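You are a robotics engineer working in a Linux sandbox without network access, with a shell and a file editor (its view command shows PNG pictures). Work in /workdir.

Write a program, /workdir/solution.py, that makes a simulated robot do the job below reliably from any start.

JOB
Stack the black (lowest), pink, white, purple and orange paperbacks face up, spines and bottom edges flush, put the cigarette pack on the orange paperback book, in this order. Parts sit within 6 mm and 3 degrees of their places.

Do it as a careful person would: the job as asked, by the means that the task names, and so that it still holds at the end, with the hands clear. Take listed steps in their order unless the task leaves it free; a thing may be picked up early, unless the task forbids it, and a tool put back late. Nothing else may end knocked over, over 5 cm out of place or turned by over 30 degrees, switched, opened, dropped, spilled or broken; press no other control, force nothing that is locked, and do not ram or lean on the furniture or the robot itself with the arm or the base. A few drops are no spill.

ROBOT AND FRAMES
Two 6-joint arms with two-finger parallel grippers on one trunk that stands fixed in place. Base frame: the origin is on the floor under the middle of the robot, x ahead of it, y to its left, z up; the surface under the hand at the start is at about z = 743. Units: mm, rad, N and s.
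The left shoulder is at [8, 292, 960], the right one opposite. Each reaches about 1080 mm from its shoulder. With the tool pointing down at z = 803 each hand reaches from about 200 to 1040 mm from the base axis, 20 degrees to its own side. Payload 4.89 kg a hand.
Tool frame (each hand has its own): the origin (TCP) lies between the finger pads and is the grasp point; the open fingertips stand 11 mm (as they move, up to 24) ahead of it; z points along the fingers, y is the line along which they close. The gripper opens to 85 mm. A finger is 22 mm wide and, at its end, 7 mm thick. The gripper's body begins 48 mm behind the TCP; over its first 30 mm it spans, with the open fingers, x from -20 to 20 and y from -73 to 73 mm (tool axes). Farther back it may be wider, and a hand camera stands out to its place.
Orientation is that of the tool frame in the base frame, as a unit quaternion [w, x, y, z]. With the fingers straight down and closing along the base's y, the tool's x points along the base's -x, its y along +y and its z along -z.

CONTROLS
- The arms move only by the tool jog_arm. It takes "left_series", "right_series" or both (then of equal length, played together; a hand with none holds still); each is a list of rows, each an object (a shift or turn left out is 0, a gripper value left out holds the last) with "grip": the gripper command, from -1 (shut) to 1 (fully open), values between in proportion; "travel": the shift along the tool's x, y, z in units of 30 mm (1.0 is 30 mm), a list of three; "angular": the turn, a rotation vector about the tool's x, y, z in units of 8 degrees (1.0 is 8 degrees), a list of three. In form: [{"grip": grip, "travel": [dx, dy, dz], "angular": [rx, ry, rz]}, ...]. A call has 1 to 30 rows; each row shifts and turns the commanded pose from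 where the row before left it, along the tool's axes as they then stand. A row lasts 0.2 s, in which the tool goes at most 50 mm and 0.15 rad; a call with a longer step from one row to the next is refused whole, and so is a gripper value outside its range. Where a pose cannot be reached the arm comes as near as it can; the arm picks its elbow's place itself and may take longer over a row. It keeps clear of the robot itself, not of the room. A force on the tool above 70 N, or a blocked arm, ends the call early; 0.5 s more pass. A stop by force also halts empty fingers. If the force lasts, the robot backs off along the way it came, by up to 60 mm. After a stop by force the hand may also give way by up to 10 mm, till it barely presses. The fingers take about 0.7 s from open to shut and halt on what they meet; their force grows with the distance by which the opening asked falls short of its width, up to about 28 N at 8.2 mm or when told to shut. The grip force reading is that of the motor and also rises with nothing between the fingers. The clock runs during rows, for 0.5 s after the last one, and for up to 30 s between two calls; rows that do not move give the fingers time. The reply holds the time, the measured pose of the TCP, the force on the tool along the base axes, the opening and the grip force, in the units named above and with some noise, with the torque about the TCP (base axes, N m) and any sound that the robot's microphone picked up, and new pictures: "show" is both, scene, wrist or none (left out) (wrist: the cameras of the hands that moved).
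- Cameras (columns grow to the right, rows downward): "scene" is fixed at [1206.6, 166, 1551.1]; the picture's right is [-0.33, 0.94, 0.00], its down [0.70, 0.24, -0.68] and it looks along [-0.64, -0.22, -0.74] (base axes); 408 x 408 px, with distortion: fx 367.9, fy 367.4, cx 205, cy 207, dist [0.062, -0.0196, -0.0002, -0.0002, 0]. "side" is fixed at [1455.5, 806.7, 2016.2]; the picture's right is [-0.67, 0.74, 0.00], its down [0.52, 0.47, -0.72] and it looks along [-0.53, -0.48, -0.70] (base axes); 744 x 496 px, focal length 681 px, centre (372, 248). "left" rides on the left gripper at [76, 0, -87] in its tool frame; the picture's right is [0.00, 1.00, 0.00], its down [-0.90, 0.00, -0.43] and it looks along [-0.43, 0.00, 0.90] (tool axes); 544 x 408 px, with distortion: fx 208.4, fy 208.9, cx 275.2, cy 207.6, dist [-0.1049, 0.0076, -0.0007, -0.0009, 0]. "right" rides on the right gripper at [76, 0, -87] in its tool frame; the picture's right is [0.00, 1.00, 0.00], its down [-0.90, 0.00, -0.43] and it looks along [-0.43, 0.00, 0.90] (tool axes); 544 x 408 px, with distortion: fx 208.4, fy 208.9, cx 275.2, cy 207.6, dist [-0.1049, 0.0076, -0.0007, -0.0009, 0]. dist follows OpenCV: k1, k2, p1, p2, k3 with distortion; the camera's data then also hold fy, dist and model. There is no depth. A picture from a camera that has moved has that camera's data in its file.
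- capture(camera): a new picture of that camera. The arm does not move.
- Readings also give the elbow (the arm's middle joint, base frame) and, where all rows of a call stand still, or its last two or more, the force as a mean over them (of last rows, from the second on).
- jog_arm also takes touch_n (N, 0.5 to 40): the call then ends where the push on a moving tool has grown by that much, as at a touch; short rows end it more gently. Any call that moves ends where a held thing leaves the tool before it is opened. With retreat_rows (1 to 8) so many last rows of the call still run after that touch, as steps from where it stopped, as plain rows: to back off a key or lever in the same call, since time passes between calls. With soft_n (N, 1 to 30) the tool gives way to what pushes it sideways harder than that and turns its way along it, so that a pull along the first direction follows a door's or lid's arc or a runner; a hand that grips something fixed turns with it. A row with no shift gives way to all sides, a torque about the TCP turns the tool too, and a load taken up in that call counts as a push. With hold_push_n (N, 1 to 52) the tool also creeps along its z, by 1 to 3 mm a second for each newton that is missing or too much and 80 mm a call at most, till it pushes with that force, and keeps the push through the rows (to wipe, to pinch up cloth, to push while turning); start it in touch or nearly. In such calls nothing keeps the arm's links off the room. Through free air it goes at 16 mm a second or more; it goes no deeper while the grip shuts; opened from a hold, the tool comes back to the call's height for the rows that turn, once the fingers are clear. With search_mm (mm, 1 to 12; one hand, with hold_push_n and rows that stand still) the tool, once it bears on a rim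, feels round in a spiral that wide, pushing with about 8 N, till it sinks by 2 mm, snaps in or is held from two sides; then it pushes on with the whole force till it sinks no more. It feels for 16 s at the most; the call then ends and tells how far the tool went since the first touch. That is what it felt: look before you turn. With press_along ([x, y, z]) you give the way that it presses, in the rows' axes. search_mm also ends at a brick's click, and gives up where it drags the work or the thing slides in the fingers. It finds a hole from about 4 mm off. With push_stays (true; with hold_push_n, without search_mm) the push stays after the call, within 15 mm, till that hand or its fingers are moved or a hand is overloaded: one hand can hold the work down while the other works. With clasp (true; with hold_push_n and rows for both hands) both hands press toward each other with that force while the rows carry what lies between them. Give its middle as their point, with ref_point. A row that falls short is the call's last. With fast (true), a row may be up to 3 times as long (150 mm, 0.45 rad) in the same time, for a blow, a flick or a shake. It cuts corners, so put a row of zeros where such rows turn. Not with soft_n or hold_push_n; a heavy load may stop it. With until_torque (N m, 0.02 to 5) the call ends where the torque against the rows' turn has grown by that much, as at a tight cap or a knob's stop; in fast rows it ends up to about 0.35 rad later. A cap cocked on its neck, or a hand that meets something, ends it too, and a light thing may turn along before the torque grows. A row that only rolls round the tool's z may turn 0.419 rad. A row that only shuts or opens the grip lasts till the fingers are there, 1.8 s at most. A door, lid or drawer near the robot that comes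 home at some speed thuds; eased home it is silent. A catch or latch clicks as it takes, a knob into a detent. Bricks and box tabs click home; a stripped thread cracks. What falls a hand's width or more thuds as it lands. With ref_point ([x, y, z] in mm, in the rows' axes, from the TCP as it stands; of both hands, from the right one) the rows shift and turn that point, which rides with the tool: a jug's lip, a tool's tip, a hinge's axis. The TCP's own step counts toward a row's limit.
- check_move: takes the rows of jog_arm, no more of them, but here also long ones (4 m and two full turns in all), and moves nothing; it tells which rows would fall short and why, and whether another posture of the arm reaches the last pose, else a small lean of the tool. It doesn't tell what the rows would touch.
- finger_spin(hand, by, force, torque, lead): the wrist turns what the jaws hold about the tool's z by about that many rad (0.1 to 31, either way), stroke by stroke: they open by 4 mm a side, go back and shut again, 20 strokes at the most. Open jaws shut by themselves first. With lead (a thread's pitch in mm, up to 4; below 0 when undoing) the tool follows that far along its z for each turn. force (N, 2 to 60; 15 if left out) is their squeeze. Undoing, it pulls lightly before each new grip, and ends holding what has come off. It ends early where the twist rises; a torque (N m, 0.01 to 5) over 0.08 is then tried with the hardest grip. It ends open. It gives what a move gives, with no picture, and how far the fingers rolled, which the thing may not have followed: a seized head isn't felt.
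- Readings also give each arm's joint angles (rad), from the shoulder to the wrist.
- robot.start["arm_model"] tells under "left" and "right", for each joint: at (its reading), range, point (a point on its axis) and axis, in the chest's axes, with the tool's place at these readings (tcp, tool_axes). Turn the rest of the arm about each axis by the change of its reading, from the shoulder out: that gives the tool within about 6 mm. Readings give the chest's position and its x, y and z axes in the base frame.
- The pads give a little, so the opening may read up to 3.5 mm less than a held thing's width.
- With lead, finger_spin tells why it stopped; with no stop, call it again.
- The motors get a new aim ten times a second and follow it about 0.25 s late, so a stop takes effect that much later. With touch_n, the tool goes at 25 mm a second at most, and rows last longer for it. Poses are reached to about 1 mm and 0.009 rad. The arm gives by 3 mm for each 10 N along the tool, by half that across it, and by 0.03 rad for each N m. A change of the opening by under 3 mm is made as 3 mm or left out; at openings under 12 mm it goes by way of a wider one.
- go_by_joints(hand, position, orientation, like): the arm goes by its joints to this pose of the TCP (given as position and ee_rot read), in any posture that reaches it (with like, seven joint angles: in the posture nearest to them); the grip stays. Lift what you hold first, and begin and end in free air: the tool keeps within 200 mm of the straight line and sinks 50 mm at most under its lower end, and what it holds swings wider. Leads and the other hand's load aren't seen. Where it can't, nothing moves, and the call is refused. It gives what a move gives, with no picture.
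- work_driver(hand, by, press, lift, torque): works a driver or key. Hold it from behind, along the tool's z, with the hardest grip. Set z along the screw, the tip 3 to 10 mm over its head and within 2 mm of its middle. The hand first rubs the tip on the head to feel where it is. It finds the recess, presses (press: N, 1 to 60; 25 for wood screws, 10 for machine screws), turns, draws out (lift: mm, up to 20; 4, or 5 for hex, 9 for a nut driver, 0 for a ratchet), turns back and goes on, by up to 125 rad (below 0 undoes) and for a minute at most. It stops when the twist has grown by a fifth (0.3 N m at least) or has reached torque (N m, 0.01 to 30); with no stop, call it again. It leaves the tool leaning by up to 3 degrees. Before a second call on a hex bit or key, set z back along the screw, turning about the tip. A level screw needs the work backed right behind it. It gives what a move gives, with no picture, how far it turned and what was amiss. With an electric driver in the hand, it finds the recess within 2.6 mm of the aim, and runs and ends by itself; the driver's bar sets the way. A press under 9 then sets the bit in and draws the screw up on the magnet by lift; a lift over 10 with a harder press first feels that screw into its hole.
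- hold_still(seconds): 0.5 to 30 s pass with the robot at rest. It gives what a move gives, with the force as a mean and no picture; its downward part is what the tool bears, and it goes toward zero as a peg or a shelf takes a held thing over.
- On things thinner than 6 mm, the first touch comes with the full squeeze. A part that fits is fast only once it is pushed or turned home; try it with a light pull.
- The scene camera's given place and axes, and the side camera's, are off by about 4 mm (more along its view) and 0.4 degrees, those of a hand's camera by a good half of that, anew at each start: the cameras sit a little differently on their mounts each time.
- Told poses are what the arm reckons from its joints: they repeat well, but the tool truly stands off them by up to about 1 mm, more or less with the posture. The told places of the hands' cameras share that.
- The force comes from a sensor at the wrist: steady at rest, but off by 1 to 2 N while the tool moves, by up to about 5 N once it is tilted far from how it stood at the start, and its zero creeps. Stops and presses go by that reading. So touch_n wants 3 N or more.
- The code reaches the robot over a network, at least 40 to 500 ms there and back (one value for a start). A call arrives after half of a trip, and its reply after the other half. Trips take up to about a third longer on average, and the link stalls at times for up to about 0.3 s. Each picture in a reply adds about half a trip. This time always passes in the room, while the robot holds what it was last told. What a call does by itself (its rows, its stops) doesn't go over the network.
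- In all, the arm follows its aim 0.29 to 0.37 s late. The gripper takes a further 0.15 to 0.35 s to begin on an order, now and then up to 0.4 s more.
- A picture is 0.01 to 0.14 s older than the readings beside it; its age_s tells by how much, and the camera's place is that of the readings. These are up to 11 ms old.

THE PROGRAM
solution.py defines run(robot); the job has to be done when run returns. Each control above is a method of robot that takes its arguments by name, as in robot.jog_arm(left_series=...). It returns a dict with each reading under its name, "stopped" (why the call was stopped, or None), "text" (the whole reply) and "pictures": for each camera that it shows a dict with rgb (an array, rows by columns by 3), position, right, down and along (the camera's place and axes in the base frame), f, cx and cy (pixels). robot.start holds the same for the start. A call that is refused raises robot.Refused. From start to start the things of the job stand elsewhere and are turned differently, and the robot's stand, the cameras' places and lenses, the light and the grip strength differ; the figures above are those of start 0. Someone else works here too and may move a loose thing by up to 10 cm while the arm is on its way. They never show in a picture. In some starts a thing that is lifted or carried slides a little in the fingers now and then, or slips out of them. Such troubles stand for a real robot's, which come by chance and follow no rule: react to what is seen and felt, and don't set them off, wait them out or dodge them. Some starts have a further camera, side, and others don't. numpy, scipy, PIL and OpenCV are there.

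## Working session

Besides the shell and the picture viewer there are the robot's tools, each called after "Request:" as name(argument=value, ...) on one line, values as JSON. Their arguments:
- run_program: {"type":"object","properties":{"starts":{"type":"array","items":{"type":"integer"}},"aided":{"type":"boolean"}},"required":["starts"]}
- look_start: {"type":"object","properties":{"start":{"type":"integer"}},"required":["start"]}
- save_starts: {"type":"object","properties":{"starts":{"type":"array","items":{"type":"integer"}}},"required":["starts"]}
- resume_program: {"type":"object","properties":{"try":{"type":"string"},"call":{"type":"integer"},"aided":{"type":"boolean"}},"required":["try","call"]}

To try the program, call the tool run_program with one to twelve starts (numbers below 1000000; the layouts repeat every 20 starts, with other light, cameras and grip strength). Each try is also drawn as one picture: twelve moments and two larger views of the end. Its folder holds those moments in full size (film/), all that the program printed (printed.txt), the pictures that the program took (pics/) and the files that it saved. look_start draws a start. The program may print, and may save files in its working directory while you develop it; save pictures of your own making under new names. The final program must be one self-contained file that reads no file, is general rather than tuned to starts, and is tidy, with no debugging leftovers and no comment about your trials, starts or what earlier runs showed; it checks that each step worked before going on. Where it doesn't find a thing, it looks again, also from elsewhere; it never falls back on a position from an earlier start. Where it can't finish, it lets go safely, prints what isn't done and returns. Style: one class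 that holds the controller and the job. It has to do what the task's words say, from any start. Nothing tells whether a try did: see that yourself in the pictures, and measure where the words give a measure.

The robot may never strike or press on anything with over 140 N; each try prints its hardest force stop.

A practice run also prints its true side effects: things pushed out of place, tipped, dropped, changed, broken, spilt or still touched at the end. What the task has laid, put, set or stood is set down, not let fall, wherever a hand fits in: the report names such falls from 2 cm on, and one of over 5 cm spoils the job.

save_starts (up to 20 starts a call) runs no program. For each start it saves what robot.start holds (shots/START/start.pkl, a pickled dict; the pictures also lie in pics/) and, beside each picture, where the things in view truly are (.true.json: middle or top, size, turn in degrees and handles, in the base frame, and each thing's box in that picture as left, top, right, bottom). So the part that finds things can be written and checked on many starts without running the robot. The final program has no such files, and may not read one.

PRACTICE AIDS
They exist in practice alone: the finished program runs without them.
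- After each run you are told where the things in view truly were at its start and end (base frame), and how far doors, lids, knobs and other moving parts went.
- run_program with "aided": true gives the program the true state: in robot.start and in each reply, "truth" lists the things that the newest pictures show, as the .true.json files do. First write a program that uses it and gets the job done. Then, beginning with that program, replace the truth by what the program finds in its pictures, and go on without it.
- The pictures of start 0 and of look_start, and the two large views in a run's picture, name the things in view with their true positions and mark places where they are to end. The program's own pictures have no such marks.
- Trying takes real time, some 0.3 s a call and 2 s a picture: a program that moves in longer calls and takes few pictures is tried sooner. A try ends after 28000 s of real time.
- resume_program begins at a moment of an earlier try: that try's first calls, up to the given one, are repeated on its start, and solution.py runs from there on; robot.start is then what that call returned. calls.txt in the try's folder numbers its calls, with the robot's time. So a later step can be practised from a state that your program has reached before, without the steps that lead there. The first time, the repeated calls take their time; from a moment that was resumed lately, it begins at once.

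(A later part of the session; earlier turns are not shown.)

```bash
cd /workdir; cat dev/p_head.py; cat dev/p_ctrl.py
```

```text
"""Stacks five paperbacks flush in a given order and lays a cigarette pack on top.

The books are wider than a gripper opens, so both hands clasp a book between their open fingers. A thing that
lies on another, or out of reach, is first slid along the table under the fingertips. All things are found by
their print, and every step is planned anew from what the cameras show.
"""
import base64
import zlib
from itertools import combinations
from types import SimpleNamespace

import cv2
import numpy as np
from scipy.optimize import least_squares
from scipy.sparse import coo_matrix
from scipy.sparse.csgraph import dijkstra
from scipy.spatial import ConvexHull
from scipy.spatial.transform import Rotation

# Lengths are in mm, angles in rad and forces in N. Levels and tip heights count from the table top.
BOOKS = ("black", "pink", "white", "purple", "orange")
PACK = "pack"
SIZES = {"black": (140, 232, 20.6), "pink": (140, 219, 8.7), "white": (142, 218, 11.7),
         "purple": (120, 186, 19.7), "orange": (111, 178, 15.6), PACK: (46, 86, 21.0)}
TABLE_Z = 743.0
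RIM = (312, 345)  # inner and outer radius of the round table's wooden rim
BASES = {"left": np.array([60.0, 420.0]), "right": np.array([60.0, -420.0])}
REACH = (330, 910)  # of an upright tool, from its arm's base
LEANING_REACH = 1000
TOOL_LENGTH = 242
FINGER = 22  # width of a finger
FINGER_GAP = 6  # between the fingers and a book's edge as they go down
PACK_GRASP = -4  # along the pack from its middle, which keeps the fingers off the lid
PACK_OPENING = 64
QUARTER = np.pi / 2
CAMERAS = ("left", "right", "scene")
WORK_DEPTH = 620  # the hands stay this near the round table's middle, clear of what else stands on the long table
HOVER = 130  # height of the fingertips on free moves
TIP_CLEARANCE = 1.2  # between clasping fingertips and what the book lies on
CLASP_LEAN = np.radians(2.5)  # outward, so that the fingertips' inner edges bear on a book's lower half
SQUEEZE = 28
STIFFNESS = 3.3  # N for each mm that a hand is told to go into what it touches
MAX_STEPS = 45
SURVEY = [  # x, y, z and heading in degrees, of the left and the right hand
    ((560, 250, 1050, 180), (560, -270, 1050, 180)),
    ((700, 130, 1000, 90), (700, -190, 1000, 270)),
    ((600, 200, 1000, 30), (600, -220, 1000, 330)),
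    ((520, 330, 1000, 250), (520, -380, 1000, 110)),
    ((820, 230, 960, 150), (820, -260, 960, 210)),
]


def wrap(angle):
    return (angle + np.pi) % (2 * np.pi) - np.pi


def unit(angle):
    return np.stack([np.cos(angle), np.sin(angle)], axis=-1)


def turn_z(angle):
    c, s = np.cos(angle), np.sin(angle)
    return np.array([[c, -s, 0], [s, c, 0], [0, 0, 1]])




# ---------------------------------------------------------------- hand geometry
# A stance is [x, y, z of the TCP, heading of the tool's x, lean of the wrist toward that heading].


def tool_axes(heading, lean):
    return turn_z(heading) @ np.diag([1, -1, -1]) @ Rotation.from_rotvec([0, -lean, 0]).as_matrix()


def tips_ahead(opening):
    """How far the fingertips stand ahead of the TCP."""
    return 24 - 13 * ((opening - 10) / 75) ** 2


def tip_stance(point, height, heading, lean=0.0, opening=85, edge=0.0):
    """The stance with the lowest fingertip edge at a height and the tips' point at tool x = edge over a point."""
    tip = [*point[:2], TABLE_Z + height + (FINGER / 2 - edge) * np.sin(lean)]
    return np.array([*(tip - tool_axes(heading, lean) @ [edge, 0, tips_ahead(opening)]), heading, lean])


def clasp_stances(centre, half, height):
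    """Both hands facing each other, their fingers' inner edges half a span from a centre [x, y, heading]."""
    return {hand: tip_stance(centre[:2] + half * unit(centre[2] + outward), height, centre[2] + outward,
                             CLASP_LEAN, edge=-FINGER / 2) for hand, outward in (("left", 0), ("right", np.pi))}


def clasp_centre(spot, side):
    return np.array([spot[0], spot[1], QUARTER + wrap(spot[2] + (side - 1) * QUARTER)])


def blend(starts, ends, shares):
    """Stances on the way from starts to ends; two hands go round each other rather than across."""
    paths = {hand: starts[hand] + np.outer(shares, ends[hand] - starts[hand]) for hand in ends}
    if len(ends) == 2:
        spans = [stances["left"][:2] - stances["right"][:2] for stances in (starts, ends)]
        length = np.interp(shares, [0, 1], [np.linalg.norm(span) for span in spans])
        angle = np.interp(shares, [0, 1], [np.arctan2(-span[0], span[1]) for span in spans]) + QUARTER
        middle, arm = (paths["left"][:, :2] + paths["right"][:, :2]) / 2, unit(angle) * length[:, None] / 2
        paths["left"][:, :2], paths["right"][:, :2] = middle + arm, middle - arm
    return paths


def offset(name, spot, other):
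    """How far the worst corner of a thing lies from where it would at another spot."""
    return np.linalg.norm(corners(name, spot) - corners(name, other), axis=1).max()


# ---------------------------------------------------------------- the job


class BookStacker:
    """Drives both arms, keeps track of the things on the table and builds the stack."""

    def __init__(self, robot):
        self.robot = robot
        self.reading = robot.start
        self.models = {name: make_model(name) for name in SIZES}
        self.mounts = {camera: np.zeros(6) for camera in CAMERAS}
        self.layout, self.area, self.stack = {}, None, []
        self.aims = {hand: self.measured(hand) for hand in BASES}
        self.stances = {hand: np.array([0, 0, 0, np.pi, 0]) for hand in BASES}
        self.openings = {hand: None for hand in BASES}
        self.placings = {name: 0 for name in SIZES}
        self.stack_rechecked = False
        self.sync()

    # ------------------------------------------------------------ moving

    def measured(self, hand):
        w, x, y, z = self.reading[hand + "_ee_rot"]
        return np.array(self.reading[hand + "_position"], float), Rotation.from_quat([x, y, z, w]).as_matrix()

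    def measured_stance(self, hand):
        position, axes = self.measured(hand)
        heading = self.stances[hand][3]
        return np.array([*position, heading + wrap(np.arctan2(axes[1, 0], axes[0, 0]) - heading), np.arcsin(-axes[2, 0])])

    def force(self, hand):
        return np.array(self.reading[hand + "_force"], float)

    def sync(self):
        """Takes the measured poses as the start of the next rows; small turns of the tool are mostly tracking error."""
        for hand in BASES:
            position, axes = self.measured(hand)
            stray = Rotation.from_matrix(axes @ self.aims[hand][1].T)
            share = 1.0 if stray.magnitude() > 0.011 else 0.15
            self.aims[hand] = position, Rotation.from_rotvec(share * stray.as_rotvec()).as_matrix() @ self.aims[hand][1]
            self.stances[hand] = self.measured_stance(hand)

    def move(self, targets, pace=35, turn=0.12, rest=0, **options):
        """One move of the hands to stances, at pace mm and turn rad a row; tells whether it ran to its end."""
        change = np.array([targets[hand] - self.stances[hand] for hand in targets])
        count = int(max(np.linalg.norm(change[:, :3], axis=1).max() / pace, abs(change[:, 3:]).sum(axis=1).max() / turn)) + 1
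        while True:
            paths = blend(self.stances, targets, np.linspace(0, 1, count + 1))
            if max(np.linalg.norm(np.diff(path[:, :3], axis=0), axis=1).max() for path in paths.values()) <= pace:
                break
            count += 1
        series = {}
        for hand, path in paths.items():
            series[hand] = []
            for stance in path[1:]:
                (position, axes), self.aims[hand] = self.aims[hand], (stance[:3], tool_axes(*stance[3:]))
                series[hand].append({
                    "travel": (axes.T @ (stance[:3] - position) / 30).tolist(),
                    "angular": (Rotation.from_matrix(axes.T @ self.aims[hand][1]).as_rotvec(degrees=True) / 8).tolist()})
            series[hand] += [{}] * rest
            self.stances[hand] = targets[hand].copy()
        for first in range(0, count + rest, 30):
            rows = {hand + "_series": series[hand][first:first + 30] for hand in series}
            self.reading = self.robot.jog_arm(**rows, **options)
            if self.reading["stopped"]:
                self.sync()
                return False
        return True

    def travel(self, targets, tolerance=3.0, pace=35):
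        """Moves through free air until the hands are at their stances; tells whether they got there."""
        for _ in range(3):
            self.sync()
            self.move(targets, pace=pace, rest=1)
            errors = np.array([self.measured_stance(hand) - targets[hand] for hand in targets])
            if np.linalg.norm(errors[:, :3], axis=1).max() < tolerance and abs(errors[:, 3:]).max() < 0.015:
                return True
        return False

    def rise(self):
        """Brings low hands straight up to where they clear everything."""
        self.sync()
        height = TABLE_Z + HOVER + tips_ahead(85)
        low = {hand: np.array([*stance[:2], height, *stance[3:]])
               for hand, stance in self.stances.items() if stance[2] < height - 5}
        if low:
            self.travel(low, tolerance=8, pace=20)

    def set_opening(self, hand, opening):
        if self.openings[hand] != opening:
            self.reading = self.robot.jog_arm(**{hand + "_series": [{"grip": opening / 42.5 - 1}] + [{}] * 3})
            self.openings[hand] = opening

    def parked(self, hand):
        side = np.sign(BASES[hand][1])
        return np.array([470, 350 * side, TABLE_Z + 230, np.pi - 0.6 * side, 0])

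    def with_other_parked(self, hand, stance):
        return {other: stance if other == hand else self.parked(other) for other in BASES}

    # ------------------------------------------------------------ looking

    def take_pictures(self, names=CAMERAS):
        views = [make_view(name, self.robot.capture(camera=name)["pictures"][name]) for name in names]
        return [(view, self.mounts[view.name]) for view in views]

    def record(self, name, pose, sightings=()):
        """Enters a seen pose into the layout, as lying flat on the table or on another thing, or as leaning."""
        thickness, spot = SIZES[name][2], pose[[0, 1, 5]]
        level = pose[2] - TABLE_Z - thickness
        beneath = [thing for other, thing in without(self.layout, name).items() if other in SIZES and level > 3
                   and thing.level < level - 2 and gap(outline(name, spot), thing.box) < -3]
        bearers = [thing.top for thing in beneath if gap(boxes(spot, 0, 0), thing.box) < 0 and not thing.leaning]
        support = max(bearers, default=0)
        level_enough = np.hypot(*pose[3:5]) < np.radians(6 if name == PACK else 1.7)
        flat = bool(bearers) and level_enough and abs(level - support) < 4 if beneath else level < 8
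        if flat:
            pose, level = np.array([*pose[:2], TABLE_Z + support + thickness, 0, 0, pose[5]]), support
            pose = fit(pose, sightings, 0.01) if sightings else pose
        spot, slope = pose[[0, 1, 5]], 0 if flat else np.hypot(*pose[3:5]) * SIZES[name][1] / 2
        self.layout[name] = SimpleNamespace(pose=pose, spot=spot, box=outline(name, spot), level=level,
                                            top=level + thickness + slope, leaning=not flat, fixed=False)

    def expect(self, name, spot, level):
        """Enters where a thing that was just moved should be, until it is seen."""
        self.record(name, np.array([spot[0], spot[1], TABLE_Z + level + SIZES[name][2], 0, 0, spot[2]]))

    def spot_thing(self, name, cameras, least=0.4, searching=True):
        """Finds a thing where it was, or else anywhere in the pictures; tells whether it was seen."""
        model, thing = self.models[name], self.layout[name]
        pose, sightings = track(model, cameras, thing.pose)
        if coverage(model, sightings) < least:
            heights = {round(thing.pose[2]), round(TABLE_Z + SIZES[name][2])}
            pose, sightings = discover(model, cameras, sorted(heights)) if searching else (None, [])
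            if not sightings:
                return False
        if name in self.stack:
            if offset(name, pose[[0, 1, 5]], thing.spot) < 9:
                return True
            self.stack.remove(name)
        self.record(name, pose, sightings)
        return True

    def in_sight(self):
        """The things that nothing covers."""
        return [name for name in SIZES if name not in self.stack[:-1]]

    def look(self, name):
        """Updates the layout from new pictures; tells whether the named thing was seen."""
        cameras = self.take_pictures()
        seen = self.spot_thing(name, cameras)
        for other in self.in_sight():
            if other != name and not (other in self.stack and things_on(other, self.layout)):
                self.spot_thing(other, cameras, searching=not things_on(other, self.layout))
        return seen

    def go_to_survey_stop(self, stop):
        self.rise()
        self.travel({hand: np.array([x, y, z, np.radians(heading), 0]) for hand, (x, y, z, heading) in zip(BASES, stop)})

    def hunt(self, name):
        """Looks for a thing from one survey stop after another."""
        for stop in SURVEY:
            self.go_to_survey_stop(stop)
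            if self.look(name):
                return
        raise RuntimeError(f"the {self.title(name)} is not to be seen")

    def survey(self):
        """Finds the table and all things, and calibrates the cameras on them."""
        cameras, poses, table = [], {}, None
        for count, stop in enumerate(SURVEY, 1):
            self.go_to_survey_stop(stop)
            fresh = self.take_pictures()
            cameras += fresh
            table = find_table(cameras)
            for name, model in self.models.items():
                if name not in poses:
                    pose, sightings = discover(model, fresh, [TABLE_Z + SIZES[name][2]])
                    if sightings:
                        poses[name] = pose
            if count >= 3 and table is not None and len(poses) == len(SIZES):
                break
        else:
            missing = [self.title(name) for name in SIZES if name not in poses] or ["table"]
            raise RuntimeError("not found: " + ", ".join(missing))
        things = []
        for name, model in self.models.items():
            poses[name], _ = track(model, cameras, poses[name])
            sightings = [(view, mount, match(model, view, mount, poses[name], 8)) for view, mount in cameras]
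            alone = all(gap(outline(name, poses[name][[0, 1, 5]]), outline(other, poses[other][[0, 1, 5]])) > -3
                        for other in SIZES if other != name)
            flat_pose = np.array([*poses[name][:2], TABLE_Z + SIZES[name][2], 0, 0, poses[name][5]])
            things.append((flat_pose if alone else poses[name], alone,
                           [sighting for sighting in sightings if coverage(model, [sighting]) > 0.4]))
< truncated lines 310-346 >
...------------------------------------------------------------ sliding

    def drag(self, name, target):
        """Slides a thing along the table under the fingertips."""
        ends = np.array([self.layout[name].spot[:2], target[:2]])
        distances = {hand: np.linalg.norm(ends - base, axis=1).max() for hand, base in BASES.items()}
        hand = min(distances, key=distances.get)
        outward = ends.mean(axis=0) - BASES[hand]
        heading = np.pi + np.arctan2(outward[1], outward[0])
        lean = np.arcsin(np.clip((distances[hand] - 880) / TOOL_LENGTH, 0, 0.5))
        opening, push = (20, 9) if name == PACK else (75 if name == BOOKS[-1] else 85, 30)

        def stance(spot, height):
            return tip_stance(spot, height, heading, lean, opening)

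        self.set_opening(hand, opening)
        if not self.close_in(name, lambda spot, height: self.with_other_parked(hand, stance(spot, height))):
            return
        thing = self.layout[name]
        face = thing.pose[2] - TABLE_Z
        self.sync()
        self.move({hand: stance(thing.spot, face - 6)}, pace=3, touch_n=4)
        if abs(self.measured(hand)[0][2] - stance(thing.spot, face)[2]) > 5:
            return
        self.sync()
        self.move({hand: self.stances[hand]}, rest=4, hold_push_n=push)
        shift = np.array([*(target - thing.spot)[:2], 0, 0, 0])
        self.move({hand: self.stances[hand] + shift}, pace=7, hold_push_n=push)
        self.expect(name, thing.spot + shift[:3], 0)
        self.rise()
        if not self.look(name):
            self.hunt(name)

    # ------------------------------------------------------------ carrying books

    def hold(self, grip, centre, height, squeeze=SQUEEZE, pace=14):
        """Moves a clasp to a centre [x, y, heading] and tip height, then corrects for how the arms gave way.

        Gives the largest error that was left, or None if the book is no longer held.
        """
        grip.depth += (squeeze - grip.squeeze) / STIFFNESS
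        grip.squeeze = squeeze
        targets = clasp_stances(centre + [0, 0, grip.turn], grip.half - grip.depth, height)
        for hand in BASES:
            targets[hand][:3] += turn_z(centre[2]) @ grip.trims[hand]
        if not self.move(targets, pace=pace, turn=0.055, rest=2):
            return None
        ideal, errors = clasp_stances(centre, grip.half, height), {}
        for hand in BASES:
            position, axes = self.measured(hand)
            edge = np.array([-FINGER / 2, 0, tips_ahead(85)])
            errors[hand] = turn_z(-centre[2]) @ (position - ideal[hand][:3] + (axes - tool_axes(*ideal[hand][3:])) @ edge)
        pressing = (self.force("left") - grip.zero["left"] - self.force("right") + grip.zero["right"])[:2] @ unit(centre[2]) / 2
        narrowed = errors["right"][0] - errors["left"][0]
        if narrowed > 7 or pressing < 0.3 * squeeze:
            return None
        twist = np.mean([self.measured_stance(hand)[3] - ideal[hand][3] for hand in BASES])
        errors["left"][0] = errors["right"][0] = (errors["left"][0] + errors["right"][0]) / 2
        for hand in BASES:
            grip.trims[hand] = np.clip(grip.trims[hand] - 0.8 * errors[hand], -10, 10)
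        grip.turn -= 0.7 * twist
        grip.depth = min(grip.depth + 0.7 * (squeeze - pressing) / STIFFNESS, 15)
        return max(abs(error).max() for error in errors.values())

    def steady(self, grip, centre, height, squeeze=SQUEEZE, pace=6):
        """Repeats hold until the hands are where they should be; tells whether the book is still held."""
        for _ in range(4):
            error = self.hold(grip, centre, height, squeeze, pace)
            if error is None or error < 0.5:
                break
        return error is not None

    def convey(self, name, grip, start, end, floor):
        """Carries the clasped book between two centres, low over what lies between; tells whether it is still held."""
        legs = int(max(np.linalg.norm(end[:2] - start[:2]) / 130, abs(end[2] - start[2]) / np.radians(20))) + 1
        others, heights = without(self.layout, name), []
        for leg in range(legs):
            swept = boxes(start + np.outer((leg + np.linspace(0, 1, 6)) / legs, end - start), grip.half + FINGER, grip.across)
            tops = [thing.top for thing in others.values() if np.isfinite(thing.top) and gap(swept, thing.box).min() < 15]
            heights.append(max(tops + [floor, 21]) + 11)
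        if self.hold(grip, start, heights[0], pace=8) is None:
            return False
        return all(self.hold(grip, start + (end - start) * leg / legs, max(heights[leg - 1:leg + 1])) is not None
                   for leg in range(1, legs + 1))

    def clasp(self, name, side):
        """Lowers the fingers beside a book and squeezes it; gives the grip's state, or None."""
        half, across = SIZES[name][side % 2] / 2, SIZES[name][1 - side % 2] / 2
        for hand in BASES:
            self.set_opening(hand, 85)

        def stances(spot, height):
            return clasp_stances(clasp_centre(spot, side), half + FINGER_GAP, height)

        if not self.close_in(name, stances):
            return None
        thing = self.layout[name]
        height = thing.level + TIP_CLEARANCE
        self.sync()
        if not self.move(stances(thing.spot, height + 1.5), pace=5, touch_n=5):
            self.note_obstruction(name)
            return None
        self.travel(stances(thing.spot, height), tolerance=0.5, pace=4)
        self.sync()
        self.move(stances(thing.spot, height), rest=2)
        grip = SimpleNamespace(half=half, across=across, squeeze=0, depth=0.0, turn=0.0,
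                               trims={hand: np.zeros(3) for hand in BASES}, zero={hand: self.force(hand) for hand in BASES})
        centre = clasp_centre(thing.spot, side)
        if self.hold(grip, centre, height, SQUEEZE / 2, pace=2) is None or self.hold(grip, centre, height, pace=2) is None:
            self.let_go()
            return None
        return grip

    def note_obstruction(self, name):
        """After the fingers came down on something: unless a look explains it, their place is avoided from now on."""
        hand = max(BASES, key=lambda hand: self.force(hand)[2])
        fingers, before = boxes(self.stances[hand][[0, 1, 3]], 5, 50), dict(self.layout)
        height = self.stances[hand][2] - TABLE_Z
        self.rise()
        self.look(name)
        if all(offset(other, before[other].spot, self.layout[other].spot) < 3 for other in SIZES):
            self.add_obstacle(fingers, height)

    def let_go(self):
        """Takes both hands off whatever is between them, outward and then up."""
        self.sync()
        self.travel({hand: stance + [*(16 * unit(stance[3])), 1, 0, 0] for hand, stance in self.stances.items()}, pace=4)
        self.rise()

    def set_down(self, grip, centre, level):
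        """Lowers the clasped book onto a level and eases the fingers off it; tells whether all went as it should."""
        height = level + TIP_CLEARANCE
        if not (self.steady(grip, centre, height + 3) and self.steady(grip, centre, height - 0.3, pace=1.5)):
            return False
        for squeeze in (SQUEEZE / 2, 0):
            common = (grip.trims["left"] + grip.trims["right"]) / 2
            for hand in BASES:
                grip.trims[hand] = common + (grip.trims[hand] - common) * squeeze / grip.squeeze
            self.hold(grip, centre, height, squeeze, pace=1.5)
        self.travel(clasp_stances(centre, grip.half + FINGER_GAP, height + 1), pace=2.5)
        self.rise()
        return True

    def stack_is_unmoved(self):
        """Whether the cameras see the stack's top book where it was left."""
        top = self.stack[-1]
        pose, sightings = track(self.models[top], self.take_pictures(), self.layout[top].pose)
        return coverage(self.models[top], sightings) > 0.12 and offset(top, pose[[0, 1, 5]], self.layout[top].spot) < 7

    def carry(self, name, side, goal, onto_stack):
        """Carries a book to a spot on the table or on the stack; before the stack it pauses to see that it stands."""
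        grip = self.clasp(name, side)
        if grip is None:
            return
        origin, others = self.layout[name], without(self.layout, name)
        here, level = clasp_centre(origin.spot, side), stack_level(name) if onto_stack else 0
        held, doubted = True, False
        if onto_stack and offset(name, origin.spot, goal) > 15:
            pauses = shifted(clasp_centre(goal, side), np.array([[-120], [120], [-90], [90]]))
            costs = clasp_costs(name, pauses - [0, 0, side * QUARTER], level, {})[:, side] + [0, 0, 0.3, 0.3]
            if np.isfinite(costs.min()):
                pause = pauses[np.argmin(costs + np.linalg.norm(pauses[:, :2] - here[:2], axis=1) / 1500)]
                held, here = self.convey(name, grip, here, pause, max(origin.level, level)), pause
                doubted = held and not self.stack_rechecked and not self.stack_is_unmoved()
        if doubted:
            places = free_spots(name, others, self.area)
            costs = clasp_costs(name, places, 0, others)[:, side] + np.linalg.norm(places[:, :2] - origin.spot[:2], axis=1) / 100
            goal, level = (places[np.argmin(costs)], 0) if origin.level else (origin.spot, 0)
        end = clasp_centre(goal, side)
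        held = held and self.convey(name, grip, here, end, max(origin.level, level)) and self.set_down(grip, end, level)
        if not held:
            self.let_go()
        self.expect(name, goal, level if held else 0)
        self.placings[name] += bool(level)
        if not self.look(name):
            self.hunt(name)
        self.stack_rechecked = doubted and self.recheck_stack()

    def recheck_stack(self):
        """Looks at the stack's top book from above; tells whether it is still in its place."""
        top = self.stack[-1]
        self.travel(clasp_stances(np.array([*self.layout[top].spot[:2], QUARTER]), 80, HOVER + 20), tolerance=10)
        if not self.look(top):
            self.hunt(top)
        return top in self.stack

    # ------------------------------------------------------------ the pack

    def pinch_headings(self, hand, start, goal):
        """The hand's headings at taking and at putting the pack that stay farthest from its wrist's limits."""
        middles = [np.pi + np.arctan2(*(spot[:2] - BASES[hand])[::-1]) + 0.17 * np.sign(BASES[hand][1]) for spot in (start, goal)]
        options = []
        for first in start[2] + QUARTER + np.pi * np.arange(-4, 5):
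            for second in first + wrap(goal[2] - start[2]) + np.pi * np.arange(-2, 3):
                strained = max(abs(first - middles[0]), abs(second - middles[1]))
                reversed_end = np.cos(second - first - goal[2] + start[2]) < 0
                options.append((strained > np.radians(168), reversed_end, strained, first, second))
        return min(options)[3:]

    def place_pack(self, hand, goal):
        """Pinches the pack across its width and sets it on the stack."""
        planned, width = self.layout[PACK].spot, SIZES[PACK][0]
        first, second = self.pinch_headings(hand, planned, goal)
        goal = np.array([*goal[:2], planned[2] + second - first])

        def stance(spot, height, heading):
            return tip_stance(shifted(spot, 0, PACK_GRASP), height, heading, opening=width)

        def over_pack(spot, height):
            return stance(spot, height, first + wrap(spot[2] - planned[2]))

        self.set_opening(hand, PACK_OPENING)
        if not self.close_in(PACK, lambda spot, height: self.with_other_parked(hand, over_pack(spot, height))):
            return
        pack, level = self.layout[PACK], stack_level(PACK)
        self.sync()
        if not self.move({hand: over_pack(pack.spot, pack.level + 3)}, pace=5, touch_n=4):
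            self.note_obstruction(PACK)
            return
        self.set_opening(hand, width - 4)
        held = self.pinches_pack(hand)
        for target in (over_pack(pack.spot, level + 15), stance(goal, level + 15, second)):
            held = held and self.travel({hand: target}, tolerance=1.0, pace=20) and self.pinches_pack(hand)
        if held:
            self.sync()
            self.move({hand: stance(goal, level + 2, second)}, pace=1.5, touch_n=3)
        self.set_opening(hand, PACK_OPENING)
        self.expect(PACK, goal, level if held else 0)
        self.placings[PACK] += 1
        self.rise()
        self.travel({hand: stance(goal, HOVER + level / 2, second)}, tolerance=10)
        if not self.look(PACK):
            self.hunt(PACK)

    def pinches_pack(self, hand):
        return self.reading[hand + "_gripper_width"] > SIZES[PACK][0] - 3.7

    # ------------------------------------------------------------ the whole job

    @staticmethod
    def title(name):
        return "cigarette pack" if name == PACK else name + " book"

    def in_place(self, name, goal):
        """Whether a thing lies in the stack as it should; the demand eases with each new attempt to put it there."""
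        thing = self.layout[name]
        goals = [goal, goal + [0, 0, np.pi]] if name == PACK else [goal]
        error = min(offset(name, thing.spot, spot) for spot in goals)
        return not thing.leaning and abs(thing.level - stack_level(name)) < 1 and error < min(2 + 0.8 * self.placings[name], 5)

    def take_into_stack(self, name):
        self.stack.append(name)
        self.layout[name].fixed = True

    def build(self):
        order = BOOKS + (PACK,)
        for _ in range(MAX_STEPS):
            if len(self.stack) == len(order):
                return
            name = order[len(self.stack)]
            goal = flush(name, self.layout[BOOKS[0]].spot)
            if self.stack and self.in_place(name, goal):
                self.take_into_stack(name)
                continue
            mover, step = next_step(name, self.layout, self.area, goal) or (None, None)
            if mover is None:
                raise RuntimeError(f"there is no way to get the {self.title(name)} to its place")
            if step is None:
                self.take_into_stack(name)
            elif step[0] == "drag":
                self.drag(mover, step[1])
            elif mover == PACK:
                self.place_pack(list(BASES)[step[1]], goal)
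            else:
                self.carry(mover, step[1], step[2], onto_stack=step[0] == "stack")
        raise RuntimeError("too many attempts")

    def run(self):
        try:
            self.survey()
            self.build()
        except (RuntimeError, self.robot.Refused) as trouble:
            undone = [self.title(name) for name in BOOKS + (PACK,) if name not in self.stack]
            print(f"Stopped: {trouble}. Not in the stack: {', '.join(undone)}.")
        self.rise()
        self.travel({hand: self.parked(hand) for hand in BASES}, tolerance=10)


def run(robot):
    BookStacker(robot).run()
```

```bash
cd /workdir; cat runs/011_start19/log.txt; cat /tmp/stress.txt; cat dev/build.sh; cat dev/p_debug.py
```

```text
   4     2       discover black 0.98 2.2s
   4     2       discover pink 0.73 2.1s
   4     2       discover white 1.00 2.0s
   4     2       discover purple 1.00 2.1s
   4     2       discover orange 1.00 1.2s
   4     2       discover pack 1.00 0.6s
  12    19    black (584.7 -241.2 97.0) lv7.9 LEAN true (583 -240 97) z755 tilt 3
  12    19    pink (523.2 -147.5 147.0) lv0.0 true (523 -147 147) z745 tilt 0
  12    19    white (391.5 1.8 163.7) lv0.0 true (391 2 163) z746 tilt 0
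  12    19    purple (519.5 234.2 101.8) lv0.0 true (520 234 102) z748 tilt 0
  12    19    orange (593.7 442.9 71.3) lv0.0 true (594 443 71) z747 tilt 0
  12    19    pack (736.6 104.4 -39.1) lv0.0 true (737 105 -39) z753 tilt 0
  12    19   mounts {'left': array([-0.2, -2. ,  1.2,  0.5,  2.6, -1.6]), 'right': array([ 2.4,  2.5,  0.3, -0.6,  2. , -2.6]), 'scene': array([ 3.4, -0.8,  1.3, -0.7, -2.2,  4.6])}
  12    19 PLAN black -> black ('drag', '', '(774.7 -61.2 97.0)') 3.4s
  17    46      see True black (585.5 -240.4 96.9) lv8.2 LEAN true (583 -240 97) z755 tilt 3 cov 1.00 [61, 62] d[ 0.8  0.8  0.3 -0. ] tilt 3.1 moved 1.2
  20    50    close_in True cov 0.89 [55] d[ 0.3  0.5 -0.4 -0. ] tilt 3.0
  21    54       STOP stopped in row 11 (right hand): the force on the tool changed by as much as was asked; the commanded pose now lies on the row's line, as far along as 
  21    54       move {'pace': 3, 'touch_n': 4} False {'right': (array([-0.3,  0. ,  7.5]), array([0.2, 0.4, 0.8]))}
  22    55       move {'rest': 4, 'hold_push_n': 30} True {'right': (array([ 0.1,  1.7, -3.7]), array([-4.5,  4.1, 27.2]))}
  24    64       move {'pace': 7, 'hold_push_n': 30} True {'right': (array([  2.1,  -1.8, -14.7]), array([-8.6, -6.6, 22.2]))}
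  25    65       STOP stopped in row 3 (right hand): the held thing left the tool; the commanded pose is now the measured one
  29    67       discover black 1.00 2.3s
  29    67      see True black (768.9 -79.6 88.7) lv0.0 true (767 -80 88) z748 tilt 0 cov 1.00 [18, 57, 62] d[-0.5 -0.1  1.3  0. ] tilt 0.2 moved 38.7
  29    67       discover pink 0.00 5.4s
  29    67      see False pink (523.8 -147.3 147.0) lv0.0 true (524 -146 147) z745 tilt 0 cov 0.10 [6] d[-4.4  0.2  0.  -2.5] tilt 0.3 moved 0.0
  29    67 PLAN black -> black None 0.4s
  29    67 PLAN pink -> pink ('stack', np.int64(0), '(775.4 -79.8 88.7)') 0.1s
  34    83      see True pink (524.3 -146.5 147.3) lv0.0 true (524 -146 147) z745 tilt 0 cov 0.98 [53, 54, 53] d[ 0.5  0.7 -1.   0.3] tilt 0.3 moved 1.3
  37    87    close_in True cov 0.63 [26, 27] d[-0.3 -0.1  0.4  0.2] tilt 0.4
  38    90       move {'pace': 5, 'touch_n': 5} True {'left': (array([-0. ,  0.5,  0. ]), array([ 0.7, -0.4,  0.5])), 'right': (array([-0.4,  0.4, -0.1]), array([ 0.4, -0.1, -0.3]))}
  41    93       travel failed {'left': array([-1. ,  0.1,  0.5,  0. ,  0. ]), 'right': array([-0.3, -0.7, -0.3,  0. ,  0. ])}
  43    97       hold (524.3 -146.5 147.3) h1.2 err 0.9 F [13.6 -0.6  4.4] [-11.2   0.1  -1.2] depth 4.6 trim [-0.   0.   0.6] [-0.   0.6 -0.7] turn -0.04 span 23.1
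  44    98       hold (524.3 -146.5 147.3) h1.2 err 1.7 F [27.2 -1.4  4.5] [-25.    0.5  -1.2] depth 9.2 trim [ 0.6 -0.4  1.1] [ 0.6  0.6 -2.1] turn 0.03 span 22.6
  44    98 Traceback (most recent call last):
  File "solution.py", line 1258, in run
    try: job.run()
         ~~~~~~~^^
  File "solution.py", line 1174, in run
    self.build()
    ~~~~~~~~~~^^
  File "solution.py", line 1168, in build
    self.carry(mover, step[1], step[2], onto_stack=step[0] == "stack")
    ~~~~~~~~~~^^^^^^^^^^^^^^^^^^^^^^^^^^^^^^^^^^^^^^^^^^^^^^^^^^^^^^^^
  File "solution.py", line 1052, in carry
    pauses = shifted(clasp_centre(goal, side), np.array([[-120], [120], [-90], [90]]))
  File "solution.py", line 338, in shifted
    return np.concatenate([spots[..., :2] + along * unit(yaw) + across * unit(yaw + QUARTER), spots[..., 2:3]], -1)
           ~~~~~~~~~~~~~~^^^^^^^^^^^^^^^^^^^^^^^^^^^^^^^^^^^^^^^^^^^^^^^^^^^^^^^^^^^^^^^^^^^^^^^^^^^^^^^^^^^^^^^^^^
ValueError: all the input arrays must have same number of dimensions, but the array at index 0 has 2 dimension(s) and the array at index 1 has 1 dimension(s)

6 1 FAIL 10 14s/3s pa:drag[  0 149] bl:drag[191  64] bl:drag[27 27] bl:drag[-40 170] bl:drag[-87  39] bl:C0(0>-60) site[820 100  30] pi:drag[ 10 -20] pi:S0(51>-60) wh:S0(54>-60) FAIL purple
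19 10.55
2 2 FAIL 11 7s/3s pa:drag[ 0 93] bl:drag[120 209] bl:drag[19 19] site[855 -24 106] pi:drag[-18  -9] pi:C3(-21>-45) pi:S0(45>16) wh:C3(-11>-45) wh:S0(45>16) pu:S0(24>16) or:S0(-34>16) FAIL pack
19 10.45
#!/bin/bash
cd /workdir/dev
python3 - "$1" <<'P'
import sys
head=open('p_head.py').read(); i=head.index('\n\ndef wrap')
s=head[:i]+'\n'+open('prints.txt').read()+head[i:].rstrip('\n')+'\n\n\n'+open('p_vision.py').read()+open('p_plan.py').read()+open('p_ctrl.py').read()
if sys.argv[1]=='debug': s+=open('p_debug.py').read()
open('../solution.py','w').write(s)
compile(s,'solution.py','exec'); print(len(s.split('\n')),'lines')
P


# ---- development wrapper
import time, pickle, traceback
np.set_printoptions(precision=1, suppress=True, linewidth=200)
TN={'black':'black paperback book','pink':'pale pink paperback book','white':'white paperback book','purple':'purple paperback book','orange':'orange paperback book','pack':'cigarette pack'}
def run(robot):
    log=open('log.txt','w'); T={}; state=dict(calls=0,t=0); moved={}
    def P(*a): print('%4d %5.0f'%(state['calls'],state['t']),*a,file=log,flush=True)
    class Proxy:
        Refused=robot.Refused; start=robot.start
        def __getattr__(s,k):
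            f=getattr(robot,k)
            def g(**kw):
                r=f(**kw); state['calls']+=1; state['t']=r.get('clock',state['t'])
                for x in r.get('truth') or []: T[x['name']]=x
                if r.get('stopped'): P('      STOP',r['stopped'][:150])
                elif 'short' in r.get('text','') and k=='jog_arm': P('      TEXT',[l for l in r['text'].split('\n') if 'short' in l][0][:200])
                return r
            return g
    job=BookStacker(Proxy())
    def fmt(s): return '(%.1f %.1f %.1f)'%(s[0],s[1],np.degrees(wrap(s[2])))
    def truth(n):
        t=T.get(TN[n])
        if not t: return ''
        y=np.radians(t['yaw']); c=np.array(t['centre'][:2])+(6*unit(y+QUARTER) if n==PACK else 0)
        return 'true (%.0f %.0f %.0f) z%.0f tilt %d'%(*c,t['yaw'],t['centre'][2],t['tilt'])
    def thing(n):
        t=job.layout[n]; return '%s %s lv%.1f%s %s'%(n,fmt(t.spot),t.level,' LEAN' if t.leaning else '',truth(n))
    def hook(name,after=None,before=None):
        f=getattr(job,name)
        def g(*a,**k):
            if before: before(*a,**k)
            r=f(*a,**k)
            if after: after(r,*a,**k)
            return r
        setattr(job,name,g)
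    G=globals()
    def fhook(name,after):
        f=G[name]
        def g(*a,**k):
            t0=time.time(); r=f(*a,**k); after(r,time.time()-t0,*a,**k); return r
        G[name]=g
    ev=[]
    def E(*a): P(*a); ev.append(' '.join(map(str,a)))
    fhook('next_step',lambda r,dt,name,*a: E('PLAN',name,'->',r and r[0],r and r[1] and (r[1][0],r[1][1] if r[1][0]!='drag' else '',fmt(r[1][-1])),'%.1fs'%dt))
    fhook('discover',lambda r,dt,m,*a: P('      discover',[n for n in SIZES if job.models[n] is m][0],'%.2f'%coverage(m,r[1]),'%.1fs'%dt))
    last={}
    fhook('track',lambda r,dt,m,cams,p0: last.update(cov=coverage(m,r[1]),n=[len(s[2]) for s in r[1]],pose=r[0],d=r[0]-p0))
    def lt(): return 'cov %.2f %s d%s tilt %.1f'%(last['cov'],last['n'],np.r_[last['d'][:3],np.degrees(last['d'][5])],np.degrees(np.hypot(*last['pose'][3:5])))
    hook('survey',lambda r:([P('  ',thing(n)) for n in SIZES],P('  mounts',{k:np.r_[v[:3],np.degrees(v[3:])*10] for k,v in job.mounts.items()})))
    prev={}
    def spot_before(n,*a,**k): prev[n]=job.layout[n].spot
    def spot_after(r,n,*a,**k):
        o=offset(n,prev[n],job.layout[n].spot)
        if n==state.get('target') or o>3 or not r: P('     see',r,thing(n),lt(),'moved %.1f'%o)
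    hook('spot_thing',spot_after,spot_before)
    hook('look',before=lambda n: state.update(target=n))
    hook('close_in',lambda r,n,*a: P('   close_in',r,lt()))
    hook('stack_is_unmoved',lambda r: P('   stack_unmoved',r,lt()))
    def hold_after(r,grip,centre,height,squeeze=SQUEEZE,**k):
        F={h:turn_z(-centre[2])@(job.force(h)-grip.zero[h]) for h in BASES}
        P('      hold',fmt(centre),'h%.1f'%height,'err',r if r is None else round(r,1),'F',F['left'],F['right'],'depth %.1f'%grip.depth,'trim',grip.trims['left'],grip.trims['right'],'turn %.2f'%np.degrees(grip.turn),
          'span %.1f'%(np.linalg.norm(job.measured('left')[0][:2]-job.measured('right')[0][:2])-2*grip.half))
    f=job.hold
    def hold(grip,centre,height,squeeze=SQUEEZE,pace=14):
        r=f(grip,centre,height,squeeze,pace); hold_after(r,grip,centre,height,squeeze); return r
    job.hold=hold
    hook('travel',lambda r,t,**k: r or P('      travel failed',{h:job.measured_stance(h)-t[h] for h in t}))
    hook('move',lambda r,t,**k: ('hold_push_n' in k or 'touch_n' in k) and P('      move',k,r,{h:(job.measured(h)[0]-t[h][:3],job.force(h)) for h in t}))
    hook('pinches_pack',lambda r,h: P('      pinch',r,job.reading[h+'_gripper_width'],job.reading[h+'_gripper_force']))
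    hook('in_place',lambda r,n,g: job.layout[n].level>0 and E('  in_place',n,r,'off %.1f'%offset(n,job.layout[n].spot,g),np.r_[turn_z(-g[2])[:2,:2]@(job.layout[n].spot-g)[:2],np.degrees(wrap(job.layout[n].spot[2]-g[2]))]))
    for k in ('hunt','let_go','note_obstruction','recheck_stack'): hook(k,before=lambda *a,k=k: E('  !!',k,*a))
    t0=time.time()
    try: job.run()
    except Exception: P(traceback.format_exc()); print(traceback.format_exc()[-600:])
    pickle.dump((job.layout,job.area),open('layout.pkl','wb'))
    print('stack',len(job.stack),'plans',sum(e.startswith('PLAN') for e in ev),[e.strip() for e in ev if '!!' in e or 'False' in e][:8],'real %.0fs'%(time.time()-t0))
```

```bash
cd /workdir; sed -n 235,285p dev/p_ctrl.py
```

```text
        things = []
        for name, model in self.models.items():
            poses[name], _ = track(model, cameras, poses[name])
            sightings = [(view, mount, match(model, view, mount, poses[name], 8)) for view, mount in cameras]
            alone = all(gap(outline(name, poses[name][[0, 1, 5]]), outline(other, poses[other][[0, 1, 5]])) > -3
                        for other in SIZES if other != name)
            flat_pose = np.array([*poses[name][:2], TABLE_Z + SIZES[name][2], 0, 0, poses[name][5]])
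            things.append((flat_pose if alone else poses[name], alone,
                           [sighting for sighting in sightings if coverage(model, [sighting]) > 0.4]))
        self.mounts = calibrate(things)
        cameras = [(view, self.mounts[view.name]) for view, _ in cameras]
        found = {name: track(model, cameras, poses[name]) for name, model in self.models.items()}
        for name in sorted(found, key=lambda name: found[name][0][2] - SIZES[name][2]):
            self.record(name, *found[name])
        self.area = work_area(table, self.layout)
        self.add_obstacle(np.array([table[0], table[1] + WORK_DEPTH + 500, 0, 1000, 500]), np.inf)

    def add_obstacle(self, box, top):
        self.layout[f"obstacle {len(self.layout)}"] = SimpleNamespace(box=box, level=0, top=top, leaning=False, fixed=True)

    def close_in(self, name, stances_over):
        """Brings the hands down to just above a thing while watching it; tells whether it is still as planned for.

        stances_over(spot, height) gives the hands' stances with the fingertips at a height.
        """
        planned, stack = self.layout[name], list(self.stack)

        def as_planned():
            thing = self.layout[name]
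            return (offset(name, thing.spot, planned.spot) < 9 and abs(thing.level - planned.level) < 4
                    and thing.leaning == planned.leaning and self.stack == stack)

        self.rise()
        self.travel(stances_over(planned.spot, HOVER + planned.level / 2), tolerance=10)
        if not self.look(name):
            self.hunt(name)
            return False
        if not as_planned():
            return False
        seen = self.layout[name]
        if not self.travel(stances_over(seen.spot, max(seen.top, 21) + 20), tolerance=1.0, pace=25):
            self.add_obstacle(boxes(seen.spot, 1, 1), 0)
        pose, sightings = track(self.models[name], self.take_pictures(BASES), seen.pose)
        return coverage(self.models[name], sightings) > 0.15 and offset(name, pose[[0, 1, 5]], seen.spot) < 4

    # ------------------------------------------------------------ sliding

    def drag(self, name, target):
        """Slides a thing along the table under the fingertips."""
        ends = np.array([self.layout[name].spot[:2], target[:2]])
        distances = {hand: np.linalg.norm(ends - base, axis=1).max() for hand, base in BASES.items()}
```

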